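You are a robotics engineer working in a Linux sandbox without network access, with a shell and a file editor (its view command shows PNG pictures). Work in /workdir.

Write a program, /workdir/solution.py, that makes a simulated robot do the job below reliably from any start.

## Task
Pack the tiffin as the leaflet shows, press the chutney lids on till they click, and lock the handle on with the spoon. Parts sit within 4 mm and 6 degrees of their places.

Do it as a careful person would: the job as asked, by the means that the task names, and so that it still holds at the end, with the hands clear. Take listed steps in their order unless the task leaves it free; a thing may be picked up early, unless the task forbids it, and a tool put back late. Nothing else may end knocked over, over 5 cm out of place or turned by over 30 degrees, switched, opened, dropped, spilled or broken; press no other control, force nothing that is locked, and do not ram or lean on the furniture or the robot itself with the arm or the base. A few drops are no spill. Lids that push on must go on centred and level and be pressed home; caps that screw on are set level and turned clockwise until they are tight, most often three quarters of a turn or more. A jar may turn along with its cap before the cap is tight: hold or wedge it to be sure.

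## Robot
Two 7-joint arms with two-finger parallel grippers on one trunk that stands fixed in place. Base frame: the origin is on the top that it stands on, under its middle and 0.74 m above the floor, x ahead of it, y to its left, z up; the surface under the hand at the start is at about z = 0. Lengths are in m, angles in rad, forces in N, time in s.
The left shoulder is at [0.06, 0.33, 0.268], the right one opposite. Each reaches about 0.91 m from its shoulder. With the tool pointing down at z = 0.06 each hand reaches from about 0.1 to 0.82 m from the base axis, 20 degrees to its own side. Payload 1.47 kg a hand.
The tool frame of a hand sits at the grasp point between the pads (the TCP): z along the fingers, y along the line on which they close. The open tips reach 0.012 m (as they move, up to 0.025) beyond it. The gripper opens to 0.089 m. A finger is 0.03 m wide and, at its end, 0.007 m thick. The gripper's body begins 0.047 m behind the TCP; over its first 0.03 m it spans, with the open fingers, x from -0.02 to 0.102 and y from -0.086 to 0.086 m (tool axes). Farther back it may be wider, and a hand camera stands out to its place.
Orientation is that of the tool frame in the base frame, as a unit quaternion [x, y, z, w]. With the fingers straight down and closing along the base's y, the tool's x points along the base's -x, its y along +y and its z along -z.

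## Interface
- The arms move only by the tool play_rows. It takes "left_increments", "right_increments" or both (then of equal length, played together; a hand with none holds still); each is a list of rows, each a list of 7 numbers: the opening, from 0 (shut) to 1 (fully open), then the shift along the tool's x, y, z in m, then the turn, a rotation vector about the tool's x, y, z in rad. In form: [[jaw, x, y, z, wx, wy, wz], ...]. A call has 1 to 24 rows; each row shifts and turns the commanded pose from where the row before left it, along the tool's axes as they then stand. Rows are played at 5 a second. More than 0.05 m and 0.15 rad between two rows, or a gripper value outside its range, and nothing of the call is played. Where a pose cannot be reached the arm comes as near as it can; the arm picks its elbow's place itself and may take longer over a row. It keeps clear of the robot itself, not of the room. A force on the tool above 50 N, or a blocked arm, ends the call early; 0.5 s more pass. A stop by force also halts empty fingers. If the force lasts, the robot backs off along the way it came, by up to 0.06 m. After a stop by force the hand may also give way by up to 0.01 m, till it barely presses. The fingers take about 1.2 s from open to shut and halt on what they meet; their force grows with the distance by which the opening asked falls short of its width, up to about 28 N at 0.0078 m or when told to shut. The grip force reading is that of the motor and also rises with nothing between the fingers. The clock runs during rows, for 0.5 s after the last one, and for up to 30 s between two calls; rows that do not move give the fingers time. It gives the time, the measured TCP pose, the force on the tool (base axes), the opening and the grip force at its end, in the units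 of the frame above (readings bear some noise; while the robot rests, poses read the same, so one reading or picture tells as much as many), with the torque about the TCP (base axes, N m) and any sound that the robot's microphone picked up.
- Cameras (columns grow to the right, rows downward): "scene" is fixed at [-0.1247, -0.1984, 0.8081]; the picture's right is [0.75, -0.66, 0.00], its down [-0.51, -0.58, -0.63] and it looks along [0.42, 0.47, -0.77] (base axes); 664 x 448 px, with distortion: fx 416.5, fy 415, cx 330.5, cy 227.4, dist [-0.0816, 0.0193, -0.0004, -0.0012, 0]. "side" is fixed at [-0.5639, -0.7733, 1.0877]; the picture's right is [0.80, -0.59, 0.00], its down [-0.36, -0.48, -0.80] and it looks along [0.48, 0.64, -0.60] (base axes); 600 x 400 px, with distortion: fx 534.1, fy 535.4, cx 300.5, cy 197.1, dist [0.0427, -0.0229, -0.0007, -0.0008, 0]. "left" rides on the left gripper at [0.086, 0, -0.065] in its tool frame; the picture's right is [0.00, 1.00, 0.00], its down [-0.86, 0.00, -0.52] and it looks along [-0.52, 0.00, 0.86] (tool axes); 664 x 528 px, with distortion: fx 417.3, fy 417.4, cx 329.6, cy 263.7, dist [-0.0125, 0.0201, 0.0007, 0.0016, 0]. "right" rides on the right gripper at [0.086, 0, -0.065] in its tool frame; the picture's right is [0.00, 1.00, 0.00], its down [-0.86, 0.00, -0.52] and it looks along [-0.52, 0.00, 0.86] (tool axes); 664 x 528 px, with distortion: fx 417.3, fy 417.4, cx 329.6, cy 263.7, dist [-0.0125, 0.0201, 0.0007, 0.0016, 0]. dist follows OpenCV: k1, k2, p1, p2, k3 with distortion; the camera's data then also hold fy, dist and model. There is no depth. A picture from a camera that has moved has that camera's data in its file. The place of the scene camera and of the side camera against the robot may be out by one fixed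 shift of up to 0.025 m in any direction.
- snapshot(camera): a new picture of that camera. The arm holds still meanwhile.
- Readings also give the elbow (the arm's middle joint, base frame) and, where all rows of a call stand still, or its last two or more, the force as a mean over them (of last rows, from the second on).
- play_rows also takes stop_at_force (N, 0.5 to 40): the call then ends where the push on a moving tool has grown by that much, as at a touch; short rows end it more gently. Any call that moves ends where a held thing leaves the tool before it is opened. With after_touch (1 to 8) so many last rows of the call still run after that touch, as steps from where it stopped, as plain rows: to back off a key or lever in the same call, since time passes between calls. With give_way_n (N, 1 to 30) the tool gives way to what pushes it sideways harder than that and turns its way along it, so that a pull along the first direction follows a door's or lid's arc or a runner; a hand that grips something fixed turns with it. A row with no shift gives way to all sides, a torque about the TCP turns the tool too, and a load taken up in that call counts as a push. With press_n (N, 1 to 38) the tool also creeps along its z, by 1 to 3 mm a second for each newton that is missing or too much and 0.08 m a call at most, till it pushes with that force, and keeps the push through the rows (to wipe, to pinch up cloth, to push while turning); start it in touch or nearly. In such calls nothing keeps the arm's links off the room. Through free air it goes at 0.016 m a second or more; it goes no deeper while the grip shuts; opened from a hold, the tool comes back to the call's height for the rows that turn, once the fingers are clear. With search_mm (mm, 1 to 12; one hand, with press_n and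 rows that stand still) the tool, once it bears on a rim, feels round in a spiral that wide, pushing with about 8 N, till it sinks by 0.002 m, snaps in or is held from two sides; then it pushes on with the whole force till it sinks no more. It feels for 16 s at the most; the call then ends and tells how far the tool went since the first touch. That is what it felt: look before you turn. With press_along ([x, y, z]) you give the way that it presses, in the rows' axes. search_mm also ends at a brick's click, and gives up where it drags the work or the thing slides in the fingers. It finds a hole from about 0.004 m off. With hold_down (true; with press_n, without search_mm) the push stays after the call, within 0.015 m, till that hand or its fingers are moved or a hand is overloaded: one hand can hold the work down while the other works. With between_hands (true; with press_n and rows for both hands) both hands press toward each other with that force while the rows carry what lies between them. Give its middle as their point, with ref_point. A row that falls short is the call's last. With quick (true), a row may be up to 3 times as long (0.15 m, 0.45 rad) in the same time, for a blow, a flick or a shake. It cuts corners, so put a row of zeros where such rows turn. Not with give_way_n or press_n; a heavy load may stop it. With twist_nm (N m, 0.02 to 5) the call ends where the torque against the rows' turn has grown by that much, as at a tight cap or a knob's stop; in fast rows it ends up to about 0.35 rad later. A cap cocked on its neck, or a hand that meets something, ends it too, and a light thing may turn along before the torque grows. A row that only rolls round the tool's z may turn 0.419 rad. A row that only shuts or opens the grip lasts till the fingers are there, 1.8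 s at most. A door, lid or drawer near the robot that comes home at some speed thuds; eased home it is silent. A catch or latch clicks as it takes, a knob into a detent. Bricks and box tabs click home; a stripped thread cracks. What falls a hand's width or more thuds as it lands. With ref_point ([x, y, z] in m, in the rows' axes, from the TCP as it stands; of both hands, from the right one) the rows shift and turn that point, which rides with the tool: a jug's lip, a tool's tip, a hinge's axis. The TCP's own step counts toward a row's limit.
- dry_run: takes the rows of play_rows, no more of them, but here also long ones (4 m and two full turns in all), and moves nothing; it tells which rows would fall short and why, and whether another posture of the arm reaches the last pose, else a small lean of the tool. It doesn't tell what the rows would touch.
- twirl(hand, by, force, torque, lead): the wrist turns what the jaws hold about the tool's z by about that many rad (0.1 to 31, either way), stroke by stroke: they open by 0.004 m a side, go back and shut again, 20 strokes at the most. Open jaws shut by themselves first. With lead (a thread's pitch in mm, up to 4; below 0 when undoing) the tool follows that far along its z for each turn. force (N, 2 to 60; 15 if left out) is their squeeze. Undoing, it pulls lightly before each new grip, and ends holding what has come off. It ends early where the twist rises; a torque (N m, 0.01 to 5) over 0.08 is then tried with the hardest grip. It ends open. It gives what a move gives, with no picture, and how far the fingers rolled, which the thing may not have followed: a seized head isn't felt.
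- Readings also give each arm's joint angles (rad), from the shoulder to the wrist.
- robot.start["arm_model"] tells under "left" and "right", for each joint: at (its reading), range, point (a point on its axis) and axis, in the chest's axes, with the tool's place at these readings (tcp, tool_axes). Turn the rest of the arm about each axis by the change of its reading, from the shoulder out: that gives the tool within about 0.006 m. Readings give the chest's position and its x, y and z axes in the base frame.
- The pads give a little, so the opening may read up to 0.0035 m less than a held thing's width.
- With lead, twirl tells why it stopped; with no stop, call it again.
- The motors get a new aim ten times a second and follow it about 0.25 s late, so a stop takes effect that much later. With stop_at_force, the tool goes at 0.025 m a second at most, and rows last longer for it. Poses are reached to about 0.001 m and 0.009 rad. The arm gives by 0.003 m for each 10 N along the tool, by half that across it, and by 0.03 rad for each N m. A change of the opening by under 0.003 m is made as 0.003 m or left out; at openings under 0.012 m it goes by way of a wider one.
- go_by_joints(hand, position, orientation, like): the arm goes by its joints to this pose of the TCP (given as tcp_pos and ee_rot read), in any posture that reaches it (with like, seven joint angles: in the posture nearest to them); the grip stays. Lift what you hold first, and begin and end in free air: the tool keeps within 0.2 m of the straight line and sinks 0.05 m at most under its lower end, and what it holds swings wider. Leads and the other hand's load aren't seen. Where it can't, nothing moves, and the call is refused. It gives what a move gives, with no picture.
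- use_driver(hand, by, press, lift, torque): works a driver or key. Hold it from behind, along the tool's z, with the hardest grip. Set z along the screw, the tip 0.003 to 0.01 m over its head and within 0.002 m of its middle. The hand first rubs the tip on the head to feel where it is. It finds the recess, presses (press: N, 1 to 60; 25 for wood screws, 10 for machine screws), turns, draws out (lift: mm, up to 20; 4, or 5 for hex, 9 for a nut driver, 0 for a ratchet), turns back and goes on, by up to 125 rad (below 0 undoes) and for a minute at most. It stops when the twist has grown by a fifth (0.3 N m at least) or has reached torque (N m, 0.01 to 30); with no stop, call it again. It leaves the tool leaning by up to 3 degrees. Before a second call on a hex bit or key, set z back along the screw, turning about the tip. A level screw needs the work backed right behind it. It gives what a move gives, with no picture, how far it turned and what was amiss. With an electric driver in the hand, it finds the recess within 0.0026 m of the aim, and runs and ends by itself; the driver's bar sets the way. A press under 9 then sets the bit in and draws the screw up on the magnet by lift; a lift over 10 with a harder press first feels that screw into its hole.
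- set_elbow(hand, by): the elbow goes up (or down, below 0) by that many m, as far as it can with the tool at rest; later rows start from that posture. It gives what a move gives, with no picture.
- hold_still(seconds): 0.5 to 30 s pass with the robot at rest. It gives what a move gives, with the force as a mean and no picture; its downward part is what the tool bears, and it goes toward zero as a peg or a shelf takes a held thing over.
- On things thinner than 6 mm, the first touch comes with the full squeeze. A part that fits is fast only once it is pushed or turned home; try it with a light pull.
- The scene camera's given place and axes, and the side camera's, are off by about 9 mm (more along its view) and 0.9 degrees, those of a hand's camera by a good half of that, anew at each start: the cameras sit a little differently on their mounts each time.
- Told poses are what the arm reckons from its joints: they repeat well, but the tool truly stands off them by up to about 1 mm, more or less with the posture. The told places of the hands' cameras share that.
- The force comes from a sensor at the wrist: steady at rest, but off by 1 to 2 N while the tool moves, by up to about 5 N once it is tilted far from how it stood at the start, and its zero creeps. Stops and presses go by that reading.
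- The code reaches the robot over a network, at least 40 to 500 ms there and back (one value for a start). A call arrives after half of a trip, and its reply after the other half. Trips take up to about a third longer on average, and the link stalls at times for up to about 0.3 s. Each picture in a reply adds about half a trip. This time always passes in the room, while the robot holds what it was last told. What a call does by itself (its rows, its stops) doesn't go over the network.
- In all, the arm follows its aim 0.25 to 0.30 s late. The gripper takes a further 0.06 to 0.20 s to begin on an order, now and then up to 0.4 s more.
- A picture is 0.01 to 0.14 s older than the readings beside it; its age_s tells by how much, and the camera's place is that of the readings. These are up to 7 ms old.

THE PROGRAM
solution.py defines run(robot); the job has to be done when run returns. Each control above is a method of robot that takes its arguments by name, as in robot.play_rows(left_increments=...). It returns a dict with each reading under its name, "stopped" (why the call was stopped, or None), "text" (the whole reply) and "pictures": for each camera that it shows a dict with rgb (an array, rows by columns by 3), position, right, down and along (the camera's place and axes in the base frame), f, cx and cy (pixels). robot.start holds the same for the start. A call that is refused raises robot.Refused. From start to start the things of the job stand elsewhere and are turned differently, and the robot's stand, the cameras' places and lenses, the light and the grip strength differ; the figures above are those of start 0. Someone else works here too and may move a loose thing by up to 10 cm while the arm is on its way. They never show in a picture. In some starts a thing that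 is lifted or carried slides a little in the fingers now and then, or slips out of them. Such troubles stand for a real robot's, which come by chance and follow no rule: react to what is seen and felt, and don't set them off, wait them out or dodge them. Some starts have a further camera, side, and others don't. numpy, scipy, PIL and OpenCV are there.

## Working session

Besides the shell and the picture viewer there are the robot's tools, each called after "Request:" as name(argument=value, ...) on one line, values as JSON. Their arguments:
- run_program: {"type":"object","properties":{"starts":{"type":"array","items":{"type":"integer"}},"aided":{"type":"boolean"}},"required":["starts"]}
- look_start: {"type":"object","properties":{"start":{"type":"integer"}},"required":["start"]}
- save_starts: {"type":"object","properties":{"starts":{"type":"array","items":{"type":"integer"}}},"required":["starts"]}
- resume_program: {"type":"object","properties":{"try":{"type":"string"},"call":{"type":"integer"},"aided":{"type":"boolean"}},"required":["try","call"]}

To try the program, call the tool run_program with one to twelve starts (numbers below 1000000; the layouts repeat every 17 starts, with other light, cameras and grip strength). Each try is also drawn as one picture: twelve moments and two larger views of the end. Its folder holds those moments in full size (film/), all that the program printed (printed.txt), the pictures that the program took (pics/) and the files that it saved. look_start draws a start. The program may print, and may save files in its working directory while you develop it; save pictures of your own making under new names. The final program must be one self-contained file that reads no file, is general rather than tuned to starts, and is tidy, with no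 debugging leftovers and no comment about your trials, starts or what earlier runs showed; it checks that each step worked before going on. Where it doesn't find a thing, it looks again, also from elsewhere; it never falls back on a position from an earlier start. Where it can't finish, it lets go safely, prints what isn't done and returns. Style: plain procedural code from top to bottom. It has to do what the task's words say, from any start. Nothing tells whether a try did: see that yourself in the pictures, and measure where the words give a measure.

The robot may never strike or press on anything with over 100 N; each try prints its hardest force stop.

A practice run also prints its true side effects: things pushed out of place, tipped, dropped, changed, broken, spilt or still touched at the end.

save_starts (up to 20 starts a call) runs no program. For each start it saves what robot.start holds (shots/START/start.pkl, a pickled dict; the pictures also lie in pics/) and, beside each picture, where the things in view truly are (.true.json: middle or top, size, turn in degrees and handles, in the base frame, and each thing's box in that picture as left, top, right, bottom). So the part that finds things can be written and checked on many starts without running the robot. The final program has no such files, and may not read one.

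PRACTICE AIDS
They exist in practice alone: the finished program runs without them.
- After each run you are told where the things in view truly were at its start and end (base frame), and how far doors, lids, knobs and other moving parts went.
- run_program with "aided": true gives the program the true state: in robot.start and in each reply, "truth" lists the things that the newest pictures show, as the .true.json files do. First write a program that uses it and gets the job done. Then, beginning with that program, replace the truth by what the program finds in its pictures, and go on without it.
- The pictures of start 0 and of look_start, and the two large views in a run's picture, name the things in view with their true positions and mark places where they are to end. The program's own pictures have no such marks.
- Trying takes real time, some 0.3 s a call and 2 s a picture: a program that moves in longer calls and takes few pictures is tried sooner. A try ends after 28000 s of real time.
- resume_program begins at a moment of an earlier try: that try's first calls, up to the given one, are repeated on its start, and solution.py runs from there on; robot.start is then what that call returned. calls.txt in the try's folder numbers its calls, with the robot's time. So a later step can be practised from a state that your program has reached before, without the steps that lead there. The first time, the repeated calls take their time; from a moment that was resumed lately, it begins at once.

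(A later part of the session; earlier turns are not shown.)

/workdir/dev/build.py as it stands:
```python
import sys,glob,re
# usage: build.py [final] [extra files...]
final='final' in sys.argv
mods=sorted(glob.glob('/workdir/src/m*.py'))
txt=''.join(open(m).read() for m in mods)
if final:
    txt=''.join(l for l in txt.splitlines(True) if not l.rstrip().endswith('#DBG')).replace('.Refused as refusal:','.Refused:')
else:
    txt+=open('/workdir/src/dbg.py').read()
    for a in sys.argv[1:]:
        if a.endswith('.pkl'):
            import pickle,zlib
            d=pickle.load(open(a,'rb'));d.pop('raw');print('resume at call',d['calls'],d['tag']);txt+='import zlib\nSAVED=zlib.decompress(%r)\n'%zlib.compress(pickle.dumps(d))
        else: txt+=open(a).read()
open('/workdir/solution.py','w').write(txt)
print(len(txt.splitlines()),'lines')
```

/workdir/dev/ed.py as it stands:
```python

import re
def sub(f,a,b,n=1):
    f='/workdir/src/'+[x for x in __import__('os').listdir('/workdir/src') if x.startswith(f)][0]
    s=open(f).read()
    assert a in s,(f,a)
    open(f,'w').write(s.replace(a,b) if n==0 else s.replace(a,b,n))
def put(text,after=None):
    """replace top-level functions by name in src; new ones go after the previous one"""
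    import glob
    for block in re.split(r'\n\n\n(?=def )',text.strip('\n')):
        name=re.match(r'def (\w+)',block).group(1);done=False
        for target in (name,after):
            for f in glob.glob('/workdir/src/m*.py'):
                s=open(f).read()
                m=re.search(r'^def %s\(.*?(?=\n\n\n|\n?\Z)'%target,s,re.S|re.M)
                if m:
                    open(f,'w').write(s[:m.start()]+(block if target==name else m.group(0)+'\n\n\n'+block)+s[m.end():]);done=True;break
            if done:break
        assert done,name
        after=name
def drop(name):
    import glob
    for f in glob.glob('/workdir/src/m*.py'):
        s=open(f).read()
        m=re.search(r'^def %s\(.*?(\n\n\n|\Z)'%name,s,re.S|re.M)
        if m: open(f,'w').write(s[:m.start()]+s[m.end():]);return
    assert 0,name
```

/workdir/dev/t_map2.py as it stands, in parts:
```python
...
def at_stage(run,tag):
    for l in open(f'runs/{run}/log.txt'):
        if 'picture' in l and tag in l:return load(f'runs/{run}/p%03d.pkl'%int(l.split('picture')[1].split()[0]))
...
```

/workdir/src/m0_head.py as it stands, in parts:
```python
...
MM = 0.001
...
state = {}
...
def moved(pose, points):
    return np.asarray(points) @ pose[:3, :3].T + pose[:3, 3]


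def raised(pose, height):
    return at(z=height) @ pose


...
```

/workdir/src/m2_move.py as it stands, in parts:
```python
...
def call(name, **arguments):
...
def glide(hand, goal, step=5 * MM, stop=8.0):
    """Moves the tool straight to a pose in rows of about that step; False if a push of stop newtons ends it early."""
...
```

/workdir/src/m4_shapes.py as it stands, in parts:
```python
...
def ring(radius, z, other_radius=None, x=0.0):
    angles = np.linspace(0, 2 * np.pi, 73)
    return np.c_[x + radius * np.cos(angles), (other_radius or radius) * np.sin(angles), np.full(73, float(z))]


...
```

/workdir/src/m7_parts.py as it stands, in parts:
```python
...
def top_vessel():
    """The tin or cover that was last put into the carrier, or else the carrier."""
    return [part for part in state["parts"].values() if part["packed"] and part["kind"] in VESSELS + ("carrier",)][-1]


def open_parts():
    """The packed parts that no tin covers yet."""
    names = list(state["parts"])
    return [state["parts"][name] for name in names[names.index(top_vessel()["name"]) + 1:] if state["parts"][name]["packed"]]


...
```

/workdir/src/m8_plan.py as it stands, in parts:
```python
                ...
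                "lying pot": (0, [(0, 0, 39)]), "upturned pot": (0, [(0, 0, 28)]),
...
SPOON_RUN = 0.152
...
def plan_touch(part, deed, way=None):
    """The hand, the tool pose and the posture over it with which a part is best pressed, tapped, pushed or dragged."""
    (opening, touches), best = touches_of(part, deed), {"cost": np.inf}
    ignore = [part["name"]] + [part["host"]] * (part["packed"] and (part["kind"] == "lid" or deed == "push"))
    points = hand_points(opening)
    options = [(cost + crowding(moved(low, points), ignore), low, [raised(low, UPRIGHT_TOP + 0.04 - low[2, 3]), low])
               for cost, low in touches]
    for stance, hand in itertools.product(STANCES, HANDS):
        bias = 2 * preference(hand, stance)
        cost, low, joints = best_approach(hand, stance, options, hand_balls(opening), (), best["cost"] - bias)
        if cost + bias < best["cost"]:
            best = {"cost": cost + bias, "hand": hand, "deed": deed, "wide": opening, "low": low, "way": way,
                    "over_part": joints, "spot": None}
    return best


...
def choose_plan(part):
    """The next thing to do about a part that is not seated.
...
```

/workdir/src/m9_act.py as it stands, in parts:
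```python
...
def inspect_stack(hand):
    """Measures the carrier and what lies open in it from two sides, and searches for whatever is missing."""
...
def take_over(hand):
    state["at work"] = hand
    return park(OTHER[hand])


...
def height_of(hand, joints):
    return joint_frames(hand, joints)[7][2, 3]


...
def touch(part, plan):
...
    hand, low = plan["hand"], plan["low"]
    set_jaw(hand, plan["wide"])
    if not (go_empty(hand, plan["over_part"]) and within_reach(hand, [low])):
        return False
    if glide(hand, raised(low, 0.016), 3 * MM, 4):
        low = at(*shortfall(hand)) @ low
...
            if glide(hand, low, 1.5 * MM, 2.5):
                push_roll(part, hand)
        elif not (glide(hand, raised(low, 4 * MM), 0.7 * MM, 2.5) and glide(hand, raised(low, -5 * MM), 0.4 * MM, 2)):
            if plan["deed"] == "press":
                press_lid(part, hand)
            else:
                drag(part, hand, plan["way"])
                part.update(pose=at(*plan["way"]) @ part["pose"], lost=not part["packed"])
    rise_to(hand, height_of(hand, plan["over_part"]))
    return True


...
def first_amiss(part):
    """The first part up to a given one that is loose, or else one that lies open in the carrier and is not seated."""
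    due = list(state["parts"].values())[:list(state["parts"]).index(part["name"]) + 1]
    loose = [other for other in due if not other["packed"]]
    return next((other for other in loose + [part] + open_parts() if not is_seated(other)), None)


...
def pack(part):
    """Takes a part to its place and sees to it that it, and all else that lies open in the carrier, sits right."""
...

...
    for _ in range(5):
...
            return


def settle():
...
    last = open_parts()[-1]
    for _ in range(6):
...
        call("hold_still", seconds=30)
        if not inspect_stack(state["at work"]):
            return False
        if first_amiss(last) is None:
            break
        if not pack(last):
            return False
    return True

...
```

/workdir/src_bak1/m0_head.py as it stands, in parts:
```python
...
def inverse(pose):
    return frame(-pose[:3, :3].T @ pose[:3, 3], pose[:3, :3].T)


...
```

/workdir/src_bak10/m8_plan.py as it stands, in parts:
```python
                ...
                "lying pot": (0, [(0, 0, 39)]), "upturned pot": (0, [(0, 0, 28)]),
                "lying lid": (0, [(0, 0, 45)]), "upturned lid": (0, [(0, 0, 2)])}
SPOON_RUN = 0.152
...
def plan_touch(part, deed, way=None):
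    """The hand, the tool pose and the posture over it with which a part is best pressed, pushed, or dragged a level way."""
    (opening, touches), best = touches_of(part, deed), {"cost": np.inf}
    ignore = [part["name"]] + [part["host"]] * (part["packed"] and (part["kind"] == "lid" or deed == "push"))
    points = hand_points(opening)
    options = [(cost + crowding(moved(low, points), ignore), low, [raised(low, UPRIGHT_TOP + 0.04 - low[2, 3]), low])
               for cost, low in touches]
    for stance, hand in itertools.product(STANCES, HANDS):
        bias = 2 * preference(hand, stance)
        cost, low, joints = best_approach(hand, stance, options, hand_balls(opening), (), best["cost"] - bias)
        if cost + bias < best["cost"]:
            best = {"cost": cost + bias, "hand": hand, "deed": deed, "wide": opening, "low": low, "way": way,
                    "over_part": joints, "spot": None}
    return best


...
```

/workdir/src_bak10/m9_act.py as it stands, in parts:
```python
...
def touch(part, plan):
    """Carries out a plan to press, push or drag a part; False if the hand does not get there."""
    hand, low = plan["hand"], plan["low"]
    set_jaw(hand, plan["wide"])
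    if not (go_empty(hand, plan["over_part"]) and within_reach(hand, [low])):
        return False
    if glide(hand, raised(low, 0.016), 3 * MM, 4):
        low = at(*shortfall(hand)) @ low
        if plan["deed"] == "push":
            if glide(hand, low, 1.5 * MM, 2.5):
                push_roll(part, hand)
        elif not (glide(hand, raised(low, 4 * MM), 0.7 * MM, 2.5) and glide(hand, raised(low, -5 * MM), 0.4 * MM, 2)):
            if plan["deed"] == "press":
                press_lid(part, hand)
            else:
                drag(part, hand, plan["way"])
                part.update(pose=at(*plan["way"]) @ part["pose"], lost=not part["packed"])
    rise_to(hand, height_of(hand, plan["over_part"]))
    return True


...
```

Request:
resume_program(try="078_start100", call=1215, aided=true)

```text
start 100: the program ran to its end; ended at 3492 s after 598 calls; force stops 0; side effects: none; picture: runs/081_start100/film.png
truly, at the start (base frame, m): tiffin carrier middle [0.242, 0.297, 0.09], turned 115.0 degrees; two-part tiffin tin middle [0.169, 0.485, 0.025], turned -78.0 degrees; four-part tiffin tin middle [0.497, 0.624, 0.025], turned -104.0 degrees; shallow tiffin cover middle [0.457, 0.405, 0.009], turned -88.0 degrees; carrying handle middle [0.46, 0.263, 0.025], turned -2.0 degrees; locking spoon middle [0.498, 0.085, 0.019], turned -84.0 degrees; cheela roll middle [0.205, 0.14, 0.015], turned 0.0 degrees; cheela roll middle [0.207, 0.08, 0.015], turned 5.0 degrees; laddu middle [0.178, 0.02, 0.019], turned 92.0 degrees; laddu middle [0.179, -0.042, 0.019], turned 162.0 degrees; laddu middle [0.239, 0.022, 0.019], turned -128.0 degrees; laddu middle [0.241, -0.04, 0.019], turned -58.0 degrees; mint chutney pot middle [0.349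, 0.03, 0.014], turned 36.0 degrees; tomato chutney pot middle [0.631, 0.055, 0.014], turned -64.0 degrees; chutney pot lid middle [0.552, -0.004, 0.005], turned -5.0 degrees; chutney pot lid middle [0.447, -0.104, 0.005], turned 28.0 degrees
truly, at the end (base frame, m): tiffin carrier middle [0.238, 0.296, 0.09], turned 114.0 degrees; two-part tiffin tin middle [0.238, 0.298, 0.029], turned -66.0 degrees; two-part tiffin tin middle [0.238, 0.297, 0.073], turned 114.0 degrees; four-part tiffin tin middle [0.238, 0.296, 0.117], turned 114.0 degrees; shallow tiffin cover middle [0.457, 0.405, 0.009], turned -88.0 degrees; carrying handle middle [0.46, 0.263, 0.025], turned -2.0 degrees; locking spoon middle [0.498, 0.085, 0.019], turned -84.0 degrees; laddu middle [0.224, 0.268, 0.112], turned 153.0 degrees; laddu middle [0.248, 0.327, 0.112], turned 151.0 degrees; laddu middle [0.207, 0.307, 0.112], turned 180.0 degrees; laddu middle [0.265, 0.284, 0.112], turned 101.0 degrees; melamine tray middle [0.208, 0.052, 0.006], turned -88.0 degrees; garam masala middle [0.324, -0.861, 0.009], turned -90.0 degrees; chute cover middle [0.304, -0.676, 0.027], turned -90.0 degrees; spoon rest middle [0.498, 0.085, 0.008], turned -84.0 degrees; crank middle [0.429, -0.732, 0.014], turned -90.0 degrees
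[2395] fi lifted0 (-2.5,-2.3) y120 t35 -> (0.1,-1.2) y119 t35
[2434] se lifted0 (2.5,-1.4) y164 t35 -> (1.6,-1.0) y164 t35
[2483] th lifted0 (0.3,-2.5) y156 t35 -> (-1.1,-0.8) y157 t35
[2551] fo lifted0 (-3.3,-1.0) y149 t35 -> (-2.0,-0.5) y147 t39 tap (-4.1,-2.8) y147 t35
[2596] fi lifted1 (-0.8,3.3) y118 t35 -> (0.3,-1.5) y119 t35
[2642] se lifted1 (-1.2,-3.3) y162 t35 -> (-1.8,-1.9) y170 t35
[2687] th lifted1 (-3.8,-2.0) y155 t35 -> (0.1,-0.4) y156 t35
[2737] fo lifted1 (-0.6,-4.1) y146 t35 -> (-1.1,-2.8) y149 t35
[2784] fi lifted0 (-2.2,-3.1) y117 t35 -> (-2.2,-3.1) y110 t35
[2820] se lifted0 (-3.4,-2.5) y168 t35 -> (-2.1,-2.0) y171 t35
[2870] th lifted0 (1.9,2.8) y154 t35 -> (-1.1,-1.3) y153 t35
[2914] fo lifted0 (-2.3,-0.2) y148 t35 -> (1.3,0.5) y153 t35
[2956] fi lifted1 (-1.3,-4.2) y109 t35 -> (-0.2,0.8) y107 t35
[3004] se lifted1 (-2.4,1.4) y169 t35 -> (0.3,0.2) y169 t35
[3045] th lifted1 (-0.4,-2.3) y151 t35 -> (-0.5,-0.1) y153 t35
[3083] fo lifted1 (-1.9,-3.0) y151 t35 -> (0.2,-0.7) y152 t35
[3129] fi lifted0 (1.4,2.4) y105 t35 -> (0.7,-1.6) y105 t35
[3203] se lifted0 (-0.2,-3.5) y168 t35 -> (0.5,0.6) y-179 t39 tap (0.2,-2.5) y-180 t35
[3248] th lifted0 (-4.9,-1.8) y151 t35 -> (0.9,-1.1) y151 t35
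[3285] fo lifted0 (-0.8,1.5) y149 t35 -> (-0.2,0.2) y153 t35
[3325] fi lifted1 (-3.3,0.1) y102 t35 -> (-0.6,-1.1) y102 t35
[3373] se lifted1 (0.3,1.5) y179 t35 -> (1.7,-0.2) y-179 t35
[3415] th lifted1 (3.3,0.3) y151 t35 -> (-0.2,-0.3) y152 t35
[3492] fo lifted1 (2.1,-2.7) y153 t35 -> (2.9,-0.8) y154 t39 tap (0.8,-3.2) y153 t35
```

```bash
cd /workdir && python3 - <<'E'
exec(open('/workdir/dev/ed.py').read())
sub('m8','''                "lying lid": (0, [(0, 0, 45)]), "upturned lid": (0, [(0, 0, 2)])}''','''                "lying lid": (0, [(0, 0, 45)]), "upturned lid": (0, [(0, 0, 2)]),
                "four-part tin": (0, ring(58.8, 50)[[18, 54, 12, 24, 48, 60]])}''')
sub('m8','with which a part is best pressed, pushed, or dragged a level way."""','with which a part is best pressed, tapped, pushed or dragged."""')
sub('m9','''    """Carries out a plan to press, push or drag a part; False if the hand does not get there."""''','''    """Carries out a plan to press, tap, push or drag a part; False if the hand does not get there."""''')
sub('m9','''        if plan["deed"] == "push":
            if glide''','''        if plan["deed"] == "tap":
            for height in (-4, 12, -4):
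                glide(hand, raised(low, height * MM), 5 * MM, 4)
        elif plan["deed"] == "push":
            if glide''')
put('''def tap(tin):
    """Taps a tin's rim lightly with the fingertips, if a hand can get there."""
    for _ in range(5):
        plan = plan_touch(tin, "tap")
        if plan["cost"] == np.inf or take_over(plan["hand"]) and touch(tin, plan):
            return


def settle():
    """Has any laddu that rests unsteadily roll over before the cover hides it, and then sets it right."""
    last = open_parts()[-1]
    for _ in range(6):
        tap(top_vessel())
        call("hold_still", seconds=30)
        if not inspect_stack(state["at work"]):
            return False
        if first_amiss(last) is None:
            break
        if not pack(last):
            return False
    return True''',after='pack')
E
grep -n "^def " src/m9_act.py | tail -12; sed -n '/^def touches_of/,/^def plan_setting/p' src/m8_plan.py | head -12; cat > /tmp/t.py <<'E'
exec(open('/workdir/dev/t_map2.py').read().split("if __name__")[0])
for run in sorted(glob.glob('runs/07[78]_start*')+glob.glob('runs/056_start*')+glob.glob('runs/054_start5[12456]')):
    if 'pick cover' not in open(run+'/log.txt').read():continue
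    at_stage(run[5:],'pick cover');t=time.time();p=plan_touch(top_vessel(),'tap');t=time.time()-t
    c=state['parts']['cover'];t2=time.time();q=choose_plan(c)
    print(run[5:],round(p['cost'],1),p['hand'],(moved(inverse(top_vessel()['pose']),p['low'][:3,3])*1000).round(),'%.1fs'%t,'| cover',round(q['cost'],1),q['hand'],round(height_of(q['hand'],q['over_seat']),3),round(height_of(q['hand'],q['over_part']),3),'%.1fs'%(time.time()-t2),flush=True)
E
python3 /tmp/t.py
```

```text
512:def is_seated(part):
521:def try_to_seat(part):
541:def thread_spoon(part, plan):
567:def first_amiss(part):
574:def check_on(part):
587:def pack(part):
607:def tap(tin):
615:def settle():
630:def choose_spoon_side():
643:def find_everything():
659:def pack_all(waiting):
669:def run(robot):
def touches_of(part, deed):
    """The opening and the tool poses (cost, pose) with which the fingers get at a part.

    To push a roll they straddle the tin's wall. Otherwise they bear on its top, on a pot's rim or on both sides
    of a laddu's crown; if the part is packed, over its middle. Fingers that lean do so with their low edge.
    """
    if deed == "push":
        along, side = moved(inverse(seat_of(part)), part["pose"][:3, 3])[0], np.sign(part["place"][1, 3])
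        return 24 * MM, [(0, seat_of(part) @ tool_down(along, side * 45 * MM, 34 * MM, heading)) for heading in (0, np.pi)]
    kind, pose = part["kind"], part["pose"]
    if is_overturned(part):
        kind = ("lying " if tilt_of(pose) < 135 * DEG else "upturned ") + kind
054_start51 0.4 left [ 0. 59. 74.] 1.8s | cover 1.8 left 0.246 0.246 0.4s
054_start52 0.4 left [29. 51. 74.] 1.7s | cover 1.9 left 0.246 0.246 0.4s
054_start54 0.3 right [29. 51. 74.] 2.1s | cover 2.1 right 0.246 0.246 0.4s
054_start55 0.3 right [ 29. -51.  74.] 2.7s | cover 2.1 right 0.246 0.246 0.5s
054_start56 0.3 left [29. 51. 74.] 1.7s | cover 1.7 left 0.246 0.246 0.4s
056_start57 0.3 left [29. 51. 74.] 1.8s | cover 2.2 left 0.246 0.246 0.5s
056_start58 0.3 right [-0. 59. 74.] 2.2s | cover 1.9 right 0.246 0.246 0.4s
056_start59 0.3 left [ 29. -51.  74.] 1.8s | cover 2.1 left 0.246 0.246 0.4s
056_start60 0.3 left [ 29. -51.  74.] 1.7s | cover 1.8 left 0.246 0.246 0.4s
056_start61 0.4 left [29. 51. 74.] 1.7s | cover 2.1 left 0.246 0.246 0.4s
056_start62 0.3 left [29. 51. 74.] 1.7s | cover 2.0 left 0.246 0.246 0.4s
077_start93 0.3 left [ 29. -51.  74.] 1.8s | cover 1.8 left 0.246 0.246 0.4s
077_start95 0.4 left [29. 51. 74.] 1.8s | cover 2.3 left 0.246 0.246 0.4s
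077_start96 0.3 left [29. 51. 74.] 1.7s | cover 1.8 left 0.246 0.246 0.4s
077_start97 0.3 left [29. 51. 74.] 1.7s | cover 1.8 left 0.246 0.246 0.4s
078_start100 0.4 left [29. 51. 74.] 1.6s | cover 1.9 left 0.246 0.246 0.4s
078_start101 0.5 left [29. 51. 74.] 1.9s | cover 2.2 right 0.246 0.246 0.5s
078_start102 0.4 left [ 0. 59. 74.] 1.7s | cover 1.8 left 0.246 0.246 0.3s
078_start103 0.4 left [-0. 59. 74.] 1.7s | cover 1.9 left 0.246 0.246 0.4s
078_start99 0.3 right [ 0. 59. 74.] 2.4s | cover 2.0 right 0.246 0.246 0.4s
```

```bash
cd /workdir && python3 - <<'E'
exec(open('/workdir/dev/ed.py').read())
sub('m8','''Otherwise they bear on its top, on a pot's rim or on both sides
    of a laddu's crown; if the part is packed, over its middle. Fingers that lean do so with their low edge.''','''Otherwise they bear on its top, on the rim of a pot or tin, or on
    both sides of a laddu's crown; on a packed lid, over its middle. Fingers that lean do so with their low edge.''')
E
python3 dev/build.py && python3 dev/lint.py | grep -v "undefined top"; rm -rf src_bak10; cp -r src src_bak10; df -h /workdir | tail -1
```

```text
2311 lines
unused ['restore', 'time'] twice []
undefined run real_run
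long [421, 435, 632, 1585, 1632, 1683, 1855, 1873, 1936, 1982, 2078, 2156, 2251, 2265, 2276, 2286, 2300, 2305] debug ['DBG', 'note(', 'DBG', 'note(', 'DBG', 'note(', 'DBG', 'note(', 'DBG', 'note(', 'DBG', 'note(', 'DBG', 'DBG', 'note(', 'DBG', 'note(', 'DBG', 'note(', 'DBG', 'note(', 'truth', 'DBG', 'DBG', 'DBG', 'note(', 'truth', 'DBG', 'note(', 'DBG', 'note(', 'DBG', 'DBG', 'note(', 'DBG', 'DBG', 'note(', 'truth', 'DBG', 'note(', 'DBG', 'note(', 'DBG', 'note(', 'truth', 'DBG', 'note(', 'DBG', 'note(', 'DBG', 'note(', 'DBG', 'note(', 'DBG', 'note(', 'DBG', 'note(', 'truth', 'DBG', 'note(', 'DBG', 'note(', 'DBG', 'pickle', 'note(', 'open(', 'truth', 'truth', 'pickle', 'truth', 'truth', 'open(', 'note(', 'truth', 'truth', 'truth', 'truth', 'note(', 'note(', 'truth', 'truth', 'truth', 'truth', 'truth', 'truth', 'pickle', 'pickle', 'open(', 'truth', 'truth', 'truth', 'truth', 'truth', 'truth', 'open(']
/dev/vda        252G   13G   70G  15% /
```

Request:
run_program(starts=[104,105,106,107,108,109,110,111])

```text
start 104: the program ran to its end; ended at 2282 s after 1258 calls; force stops 0; side effects: none; picture: runs/082_start104/film.png
truly, at the start (base frame, m): tiffin carrier middle [0.257, 0.213, 0.09], turned 25.0 degrees; two-part tiffin tin middle [0.208, 0.401, 0.025], turned 80.0 degrees; two-part tiffin tin middle [0.222, 0.595, 0.025], turned 169.0 degrees; four-part tiffin tin middle [0.463, 0.556, 0.025], turned 17.0 degrees; shallow tiffin cover middle [0.449, 0.304, 0.009], turned -70.0 degrees; carrying handle middle [0.464, 0.159, 0.025], turned 0.0 degrees; locking spoon middle [0.446, -0.107, 0.019], turned -83.0 degrees; cheela roll middle [0.284, 0.056, 0.015], turned -2.0 degrees; cheela roll middle [0.284, -0.004, 0.015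], turned 3.0 degrees; laddu middle [0.253, -0.063, 0.019], turned 90.0 degrees; laddu middle [0.253, -0.125, 0.019], turned 160.0 degrees; laddu middle [0.315, -0.063, 0.019], turned -130.0 degrees; laddu middle [0.315, -0.125, 0.019], turned -60.0 degrees; mint chutney pot middle [0.076, 0.159, 0.014], turned -172.0 degrees; tomato chutney pot middle [0.585, -0.073, 0.014], turned 130.0 degrees; chutney pot lid middle [0.618, -0.163, 0.005], turned 76.0 degrees
truly, at the end (base frame, m): tiffin carrier middle [0.252, 0.221, 0.09], turned 25.0 degrees; two-part tiffin tin middle [0.252, 0.221, 0.029], turned 25.0 degrees; two-part tiffin tin middle [0.252, 0.222, 0.073], turned -155.0 degrees; four-part tiffin tin middle [0.252, 0.222, 0.117], turned 25.0 degrees; shallow tiffin cover middle [0.251, 0.222, 0.145], turned 25.0 degrees; carrying handle middle [0.252, 0.221, 0.178], turned -155.0 degrees; locking spoon middle [0.266, 0.228, 0.161], turned 25.0 degrees; cheela roll middle [0.244, 0.239, 0.021], turned -154.0 degrees; cheela roll middle [0.261, 0.204, 0.021], turned 25.0 degrees; laddu middle [0.281, 0.209, 0.112], turned -94.0 degrees; laddu middle [0.223, 0.233, 0.112], turned 88.0 degrees; laddu middle [0.263, 0.252, 0.112], turned 79.0 degrees; laddu middle [0.241, 0.191, 0.112], turned -54.0 degrees; mint chutney pot middle [0.264, 0.194, 0.068], turned -42.0 degrees; tomato chutney pot middle [0.24, 0.246, 0.068], turned -167.0 degrees; chutney pot lid middle [0.264, 0.194, 0.08], turned -138.0 degrees
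The tiffin is packed and locked.
{'FAILED': 2, 'search': 10, 'left the tool': 3, 'thud': 1, 'lowered': 17, ' plan ': 30}

start 105: the program ran to its end; ended at 2311 s after 1143 calls; force stops 0; side effects: none; picture: runs/082_start105/film.png
truly, at the start (base frame, m): tiffin carrier middle [0.295, 0.005, 0.09], turned -87.0 degrees; two-part tiffin tin middle [0.228, 0.185, 0.025], turned 71.0 degrees; two-part tiffin tin middle [0.217, 0.373, 0.025], turned 118.0 degrees; four-part tiffin tin middle [0.5, 0.365, 0.025], turned -94.0 degrees; shallow tiffin cover middle [0.436, 0.17, 0.009], turned -79.0 degrees; carrying handle middle [0.459, -0.034, 0.025], turned 2.0 degrees; locking spoon middle [0.489, -0.243, 0.019], turned -89.0 degrees; cheela roll middle [0.322, -0.167, 0.015], turned -1.0 degrees; cheela roll middle [0.323, -0.227, 0.015], turned 4.0 degrees; laddu middle [0.293, -0.287, 0.019], turned 91.0 degrees; laddu middle [0.293, -0.349, 0.019], turned 161.0 degrees; laddu middle [0.355, -0.286, 0.019], turned -129.0 degrees; laddu middle [0.355, -0.348, 0.019], turned -59.0 degrees; mint chutney pot middle [0.436, -0.15, 0.014], turned 88.0 degrees; tomato chutney pot middle [0.085, -0.205, 0.014], turned -88.0 degrees; chutney pot lid middle [0.582, -0.243, 0.005], turned -152.0 degrees
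truly, at the end (base frame, m): tiffin carrier middle [0.289, 0.004, 0.09], turned -87.0 degrees; two-part tiffin tin middle [0.29, 0.004, 0.029], turned 93.0 degrees; two-part tiffin tin middle [0.29, 0.004, 0.073], turned 93.0 degrees; four-part tiffin tin middle [0.29, 0.003, 0.117], turned 93.0 degrees; shallow tiffin cover middle [0.289, 0.004, 0.145], turned 93.0 degrees; carrying handle middle [0.289, 0.004, 0.178], turned 93.0 degrees; locking spoon middle [0.29, -0.011, 0.161], turned -87.0 degrees; cheela roll middle [0.31, 0.006, 0.021], turned -87.0 degrees; cheela roll middle [0.27, 0.003, 0.021], turned -87.0 degrees; laddu middle [0.268, -0.02, 0.112], turned 162.0 degrees; laddu middle [0.309, 0.028, 0.112], turned 96.0 degrees; laddu middle [0.266, 0.025, 0.112], turned 129.0 degrees; laddu middle [0.311, -0.017, 0.112], turned 99.0 degrees; mint chutney pot middle [0.261, 0.001, 0.068], turned -45.0 degrees; tomato chutney pot middle [0.317, 0.005, 0.068], turned -161.0 degrees; chutney pot lid middle [0.261, 0.001, 0.08], turned -75.0 degrees
The tiffin is packed and locked.
{'left the tool': 1, 'lowered': 19, ' plan ': 28}

start 106: the program ran to its end; ended at 2335 s after 1209 calls; force stops 0; side effects: none; picture: runs/082_start106/film.png
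truly, at the start (base frame, m): tiffin carrier middle [0.132, 0.089, 0.09], turned 10.0 degrees; two-part tiffin tin middle [0.249, 0.271, 0.025], turned -104.0 degrees; two-part tiffin tin middle [0.144, 0.485, 0.025], turned -116.0 degrees; four-part tiffin tin middle [0.37, 0.441, 0.025], turned 7.0 degrees; shallow tiffin cover middle [0.407, 0.268, 0.009], turned -95.0 degrees; carrying handle middle [0.316, 0.126, 0.025], turned -5.0 degrees; locking spoon middle [0.459, -0.131, 0.019], turned -90.0 degrees; cheela roll middle [0.216, -0.062, 0.015], turned 12.0 degrees; cheela roll middle [0.23, -0.12, 0.015], turned 17.0 degrees; laddu middle [0.214, -0.185, 0.019], turned 104.0 degrees; laddu middle [0.229, -0.245, 0.019], turned 174.0 degrees; laddu middle [0.275, -0.17, 0.019], turned -116.0 degrees; laddu middle [0.29, -0.23, 0.019], turned -46.0 degrees; mint chutney pot middle [0.383, -0.095, 0.014], turned 86.0 degrees; tomato chutney pot middle [0.558, -0.272, 0.014], turned 1.0 degrees; chutney pot lid middle [0.407, 0.009, 0.005], turned 103.0 degrees
truly, at the end (base frame, m): tiffin carrier middle [0.132, 0.091, 0.09], turned 10.0 degrees; two-part tiffin tin middle [0.132, 0.091, 0.029], turned 10.0 degrees; two-part tiffin tin middle [0.132, 0.091, 0.073], turned 11.0 degrees; four-part tiffin tin middle [0.132, 0.091, 0.117], turned 10.0 degrees; shallow tiffin cover middle [0.131, 0.092, 0.145], turned 10.0 degrees; carrying handle middle [0.132, 0.09, 0.178], turned 11.0 degrees; locking spoon middle [0.146, 0.093, 0.161], turned 10.0 degrees; cheela roll middle [0.129, 0.111, 0.021], turned 10.0 degrees; cheela roll middle [0.137, 0.072, 0.021], turned 10.0 degrees; laddu middle [0.107, 0.109, 0.112], turned 13.0 degrees; laddu middle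 [0.156, 0.073, 0.112], turned 3.0 degrees; laddu middle [0.113, 0.066, 0.112], turned -138.0 degrees; laddu middle [0.149, 0.115, 0.112], turned -144.0 degrees; mint chutney pot middle [0.137, 0.063, 0.068], turned -52.0 degrees; tomato chutney pot middle [0.126, 0.118, 0.068], turned 146.0 degrees; chutney pot lid middle [0.137, 0.063, 0.08], turned 23.0 degrees
The tiffin is packed and locked.
{'search': 5, 'lowered': 17, ' plan ': 33}

start 107: the program ran to its end; ended at 2490 s after 1159 calls; force stops 0; side effects: none; picture: runs/082_start107/film.png
truly, at the start (base frame, m): tiffin carrier middle [0.27, 0.11, 0.09], turned -83.0 degrees; two-part tiffin tin middle [0.213, 0.286, 0.025], turned -76.0 degrees; two-part tiffin tin middle [0.157, 0.48, 0.025], turned -7.0 degrees; four-part tiffin tin middle [0.468, 0.462, 0.025], turned 1.0 degrees; shallow tiffin cover middle [0.456, 0.273, 0.009], turned -99.0 degrees; carrying handle middle [0.446, 0.125, 0.025], turned -2.0 degrees; locking spoon middle [0.499, -0.137, 0.019], turned -93.0 degrees; cheela roll middle [0.198, -0.048, 0.015], turned -4.0 degrees; cheela roll middle [0.196, -0.108, 0.015], turned 1.0 degrees; laddu middle [0.163, -0.166, 0.019], turned 88.0 degrees; laddu middle [0.162, -0.228, 0.019], turned 158.0 degrees; laddu middle [0.225, -0.168, 0.019], turned -132.0 degrees; laddu middle [0.224, -0.23, 0.019], turned -62.0 degrees; mint chutney pot middle [0.34, -0.27, 0.014], turned 82.0 degrees; tomato chutney pot middle [0.542, -0.302, 0.014], turned 7.0 degrees; chutney pot lid middle [0.602, -0.163, 0.005], turned 96.0 degrees
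truly, at the end (base frame, m): tiffin carrier middle [0.268, 0.111, 0.09], turned -81.0 degrees; two-part tiffin tin middle [0.267, 0.111, 0.029], turned -81.0 degrees; two-part tiffin tin middle [0.267, 0.111, 0.073], turned -81.0 degrees; four-part tiffin tin middle [0.268, 0.111, 0.117], turned 98.0 degrees; shallow tiffin cover middle [0.267, 0.111, 0.145], turned 99.0 degrees; carrying handle middle [0.268, 0.11, 0.178], turned -81.0 degrees; locking spoon middle [0.27, 0.096, 0.161], turned -81.0 degrees; cheela roll middle [0.248, 0.107, 0.021], turned -82.0 degrees; cheela roll middle [0.286, 0.114, 0.021], turned 99.0 degrees; laddu middle [0.249, 0.086, 0.112], turned 57.0 degrees; laddu middle [0.287, 0.135, 0.112], turned -44.0 degrees; laddu middle [0.295, 0.09, 0.112], turned -58.0 degrees; laddu middle [0.242, 0.131, 0.112], turned -142.0 degrees; mint chutney pot middle [0.239, 0.105, 0.068], turned 31.0 degrees; tomato chutney pot middle [0.295, 0.114, 0.068], turned 76.0 degrees; chutney pot lid middle [0.239, 0.105, 0.08], turned -121.0 degrees
The tiffin is packed and locked.
{'lowered': 15, ' plan ': 29}

start 108: the program ran to its end; ended at 2071 s after 1110 calls; force stops 0; side effects: none; picture: runs/082_start108/film.png
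truly, at the start (base frame, m): tiffin carrier middle [0.302, 0.028, 0.09], turned -90.0 degrees; two-part tiffin tin middle [0.295, 0.191, 0.025], turned -83.0 degrees; two-part tiffin tin middle [0.221, 0.397, 0.025], turned 75.0 degrees; four-part tiffin tin middle [0.45, 0.295, 0.025], turned -87.0 degrees; shallow tiffin cover middle [0.449, 0.105, 0.009], turned -84.0 degrees; carrying handle middle [0.464, -0.041, 0.025], turned 0.0 degrees; locking spoon middle [0.493, -0.269, 0.019], turned -96.0 degrees; cheela roll middle [0.299, -0.133, 0.015], turned -2.0 degrees; cheela roll middle [0.299, -0.193, 0.015], turned 3.0 degrees; laddu middle [0.268, -0.252, 0.019], turned 90.0 degrees; laddu middle [0.268, -0.314, 0.019], turned 160.0 degrees; laddu middle [0.33, -0.252, 0.019], turned -130.0 degrees; laddu middle [0.33, -0.314, 0.019], turned -60.0 degrees; mint chutney pot middle [0.156, 0.0, 0.014], turned 48.0 degrees; tomato chutney pot middle [0.424, -0.21, 0.014], turned 34.0 degrees; chutney pot lid middle [0.603, -0.352, 0.005], turned 105.0 degrees
truly, at the end (base frame, m): tiffin carrier middle [0.3, 0.028, 0.09], turned -91.0 degrees; two-part tiffin tin middle [0.301, 0.028, 0.073], turned -91.0 degrees; two-part tiffin tin middle [0.3, 0.028, 0.029], turned 89.0 degrees; four-part tiffin tin middle [0.3, 0.028, 0.117], turned -91.0 degrees; shallow tiffin cover middle [0.299, 0.028, 0.145], turned -91.0 degrees; carrying handle middle [0.301, 0.028, 0.178], turned -91.0 degrees; locking spoon middle [0.3, 0.012, 0.161], turned -91.0 degrees; cheela roll middle [0.32, 0.027, 0.021], turned 89.0 degrees; cheela roll middle [0.281, 0.028, 0.021], turned 89.0 degrees; laddu middle [0.277, 0.008, 0.112], turned 151.0 degrees; laddu middle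 [0.322, 0.049, 0.112], turned 95.0 degrees; laddu middle [0.321, 0.006, 0.112], turned -58.0 degrees; laddu middle [0.279, 0.05, 0.112], turned -80.0 degrees; mint chutney pot middle [0.272, 0.027, 0.068], turned 17.0 degrees; tomato chutney pot middle [0.328, 0.028, 0.068], turned 109.0 degrees; chutney pot lid middle [0.272, 0.027, 0.08], turned -46.0 degrees
The tiffin is packed and locked.
{'lowered': 16, ' plan ': 30}

start 109: the program ran to its end; ended at 2352 s after 1221 calls; force stops 0; side effects: none; picture: runs/082_start109/film.png
truly, at the start (base frame, m): tiffin carrier middle [0.294, -0.005, 0.09], turned -94.0 degrees; two-part tiffin tin middle [0.223, 0.166, 0.025], turned -107.0 degrees; two-part tiffin tin middle [0.306, 0.392, 0.025], turned 28.0 degrees; four-part tiffin tin middle [0.504, 0.359, 0.025], turned -87.0 degrees; shallow tiffin cover middle [0.432, 0.17, 0.009], turned -82.0 degrees; carrying handle middle [0.461, -0.025, 0.025], turned 4.0 degrees; locking spoon middle [0.511, -0.207, 0.019], turned -87.0 degrees; cheela roll middle [0.249, -0.174, 0.015], turned -6.0 degrees; cheela roll middle [0.245, -0.234, 0.015], turned -1.0 degrees; laddu middle [0.21, -0.29, 0.019], turned 86.0 degrees; laddu middle [0.206, -0.352, 0.019], turned 156.0 degrees; laddu middle [0.272, -0.294, 0.019], turned -134.0 degrees; laddu middle [0.268, -0.356, 0.019], turned -64.0 degrees; mint chutney pot middle [0.377, -0.206, 0.014], turned 87.0 degrees; tomato chutney pot middle [0.446, -0.14, 0.014], turned -43.0 degrees; chutney pot lid middle [0.361, -0.297, 0.005], turned 82.0 degrees
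truly, at the end (base frame, m): tiffin carrier middle [0.289, -0.003, 0.09], turned -92.0 degrees; two-part tiffin tin middle [0.29, -0.003, 0.029], turned -92.0 degrees; two-part tiffin tin middle [0.29, -0.004, 0.073], turned 88.0 degrees; four-part tiffin tin middle [0.29, -0.004, 0.117], turned 88.0 degrees; shallow tiffin cover middle [0.289, -0.004, 0.145], turned -91.0 degrees; carrying handle middle [0.289, -0.003, 0.178], turned -92.0 degrees; locking spoon middle [0.289, -0.018, 0.161], turned -92.0 degrees; cheela roll middle [0.27, -0.003, 0.021], turned 87.0 degrees; cheela roll middle [0.308, -0.004, 0.021], turned 88.0 degrees; laddu middle [0.267, -0.025, 0.112], turned 157.0 degrees; laddu middle [0.267, 0.02, 0.112], turned 169.0 degrees; laddu middle [0.313, 0.02, 0.112], turned 89.0 degrees; laddu middle [0.311, -0.027, 0.112], turned 17.0 degrees; mint chutney pot middle [0.26, -0.003, 0.068], turned 10.0 degrees; tomato chutney pot middle [0.318, -0.005, 0.068], turned 1.0 degrees; chutney pot lid middle [0.26, -0.003, 0.08], turned 35.0 degrees
The tiffin is packed and locked.
{'refused': 2, 'fall short': 3, 'lowered': 18, ' plan ': 37}

start 110: the program ran to its end; ended at 2151 s after 1117 calls; force stops 0; side effects: none; picture: runs/082_start110/film.png
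truly, at the start (base frame, m): tiffin carrier middle [0.279, 0.103, 0.09], turned 179.0 degrees; two-part tiffin tin middle [0.216, 0.269, 0.025], turned 24.0 degrees; two-part tiffin tin middle [0.318, 0.476, 0.025], turned 31.0 degrees; four-part tiffin tin middle [0.511, 0.455, 0.025], turned 4.0 degrees; shallow tiffin cover middle [0.434, 0.219, 0.009], turned -95.0 degrees; carrying handle middle [0.447, 0.069, 0.025], turned 2.0 degrees; locking spoon middle [0.432, -0.176, 0.019], turned -75.0 degrees; cheela roll middle [0.299, -0.033, 0.015], turned -2.0 degrees; cheela roll middle [0.299, -0.093, 0.015], turned 3.0 degrees; laddu middle [0.268, -0.152, 0.019], turned 90.0 degrees; laddu middle [0.268, -0.214, 0.019], turned 160.0 degrees; laddu middle [0.33, -0.152, 0.019], turned -130.0 degrees; laddu middle [0.33, -0.214, 0.019], turned -60.0 degrees; mint chutney pot middle [0.463, -0.018, 0.014], turned 101.0 degrees; tomato chutney pot middle [0.114, -0.112, 0.014], turned 87.0 degrees; chutney pot lid middle [0.555, -0.243, 0.005], turned -139.0 degrees
truly, at the end (base frame, m): tiffin carrier middle [0.279, 0.106, 0.09], turned -179.0 degrees; two-part tiffin tin middle [0.278, 0.106, 0.029], turned 1.0 degrees; two-part tiffin tin middle [0.278, 0.106, 0.073], turned 1.0 degrees; four-part tiffin tin middle [0.279, 0.107, 0.117], turned 1.0 degrees; shallow tiffin cover middle [0.278, 0.107, 0.145], turned 1.0 degrees; carrying handle middle [0.279, 0.107, 0.178], turned -179.0 degrees; locking spoon middle [0.295, 0.107, 0.161], turned 1.0 degrees; cheela roll middle [0.279, 0.085, 0.021], turned 1.0 degrees; cheela roll middle [0.278, 0.127, 0.021], turned -179.0 degrees; laddu middle [0.258, 0.128, 0.112], turned -7.0 degrees; laddu middle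 [0.3, 0.085, 0.112], turned -34.0 degrees; laddu middle [0.301, 0.129, 0.112], turned 54.0 degrees; laddu middle [0.257, 0.084, 0.112], turned -77.0 degrees; mint chutney pot middle [0.279, 0.076, 0.068], turned 59.0 degrees; tomato chutney pot middle [0.277, 0.134, 0.068], turned -1.0 degrees; chutney pot lid middle [0.279, 0.076, 0.08], turned 175.0 degrees
The tiffin is packed and locked.
{'lowered': 16, ' plan ': 28}

start 111: the program ran to its end; ended at 2283 s after 1121 calls; force stops 0; side effects: none; picture: runs/082_start111/film.png
truly, at the start (base frame, m): tiffin carrier middle [0.224, 0.083, 0.09], turned -176.0 degrees; two-part tiffin tin middle [0.222, 0.272, 0.025], turned -180.0 degrees; two-part tiffin tin middle [0.169, 0.456, 0.025], turned -175.0 degrees; four-part tiffin tin middle [0.454, 0.375, 0.025], turned -106.0 degrees; shallow tiffin cover middle [0.464, 0.204, 0.009], turned -90.0 degrees; carrying handle middle [0.428, 0.062, 0.025], turned 14.0 degrees; locking spoon middle [0.497, -0.137, 0.019], turned -96.0 degrees; cheela roll middle [0.278, -0.059, 0.015], turned 0.0 degrees; cheela roll middle [0.28, -0.119, 0.015], turned 5.0 degrees; laddu middle [0.251, -0.179, 0.019], turned 92.0 degrees; laddu middle [0.253, -0.241, 0.019], turned 162.0 degrees; laddu middle [0.313, -0.177, 0.019], turned -128.0 degrees; laddu middle [0.315, -0.239, 0.019], turned -58.0 degrees; mint chutney pot middle [0.398, -0.102, 0.014], turned 84.0 degrees; tomato chutney pot middle [0.425, -0.241, 0.014], turned 131.0 degrees; chutney pot lid middle [0.561, -0.245, 0.005], turned -52.0 degrees
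truly, at the end (base frame, m): tiffin carrier middle [0.224, 0.089, 0.09], turned -176.0 degrees; two-part tiffin tin middle [0.224, 0.089, 0.029], turned -176.0 degrees; two-part tiffin tin middle [0.224, 0.089, 0.073], turned 4.0 degrees; four-part tiffin tin middle [0.224, 0.09, 0.117], turned 4.0 degrees; shallow tiffin cover middle [0.224, 0.09, 0.145], turned 4.0 degrees; carrying handle middle [0.224, 0.089, 0.178], turned -175.0 degrees; locking spoon middle [0.239, 0.09, 0.161], turned 5.0 degrees; cheela roll middle [0.225, 0.069, 0.021], turned 5.0 degrees; cheela roll middle [0.221, 0.109, 0.021], turned -175.0 degrees; laddu middle [0.247, 0.069, 0.112], turned 175.0 degrees; laddu middle [0.204, 0.067, 0.112], turned 106.0 degrees; laddu middle [0.245, 0.114, 0.112], turned 58.0 degrees; laddu middle [0.201, 0.108, 0.112], turned -108.0 degrees; mint chutney pot middle [0.225, 0.061, 0.068], turned -61.0 degrees; tomato chutney pot middle [0.221, 0.117, 0.068], turned -14.0 degrees; chutney pot lid middle [0.225, 0.061, 0.08], turned -108.0 degrees
The tiffin is packed and locked.
{'left the tool': 1, 'lowered': 20, ' plan ': 28}
```

```bash
cd /workdir; ls; diff -r src src_bak10 | head; python3 dev/build.py final; python3 dev/lint.py | head -30; wc solution.py
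```

```text
dev
pics
runs
shots
solution.py
src
src_bak1
src_bak10
src_bak2
src_bak3
src_bak4
src_bak5
src_bak6
src_bak7
src_bak8
src_bak9
start0
t1.py
t10.py
t11.py
t12.py
t2.py
t3.py
t4.py
t5.py
t6.py
t7.py
t8.py
t9.py
2206 lines
unused [] twice []
undefined top side
undefined top lean
undefined top t
undefined top hand
undefined top z
undefined top line
undefined top x
undefined top y
undefined top angle
undefined top pitch
undefined top along
undefined top depth
undefined top heading
undefined top count
long [1619, 1851] debug []
  2206  14316 109836 solution.py
```

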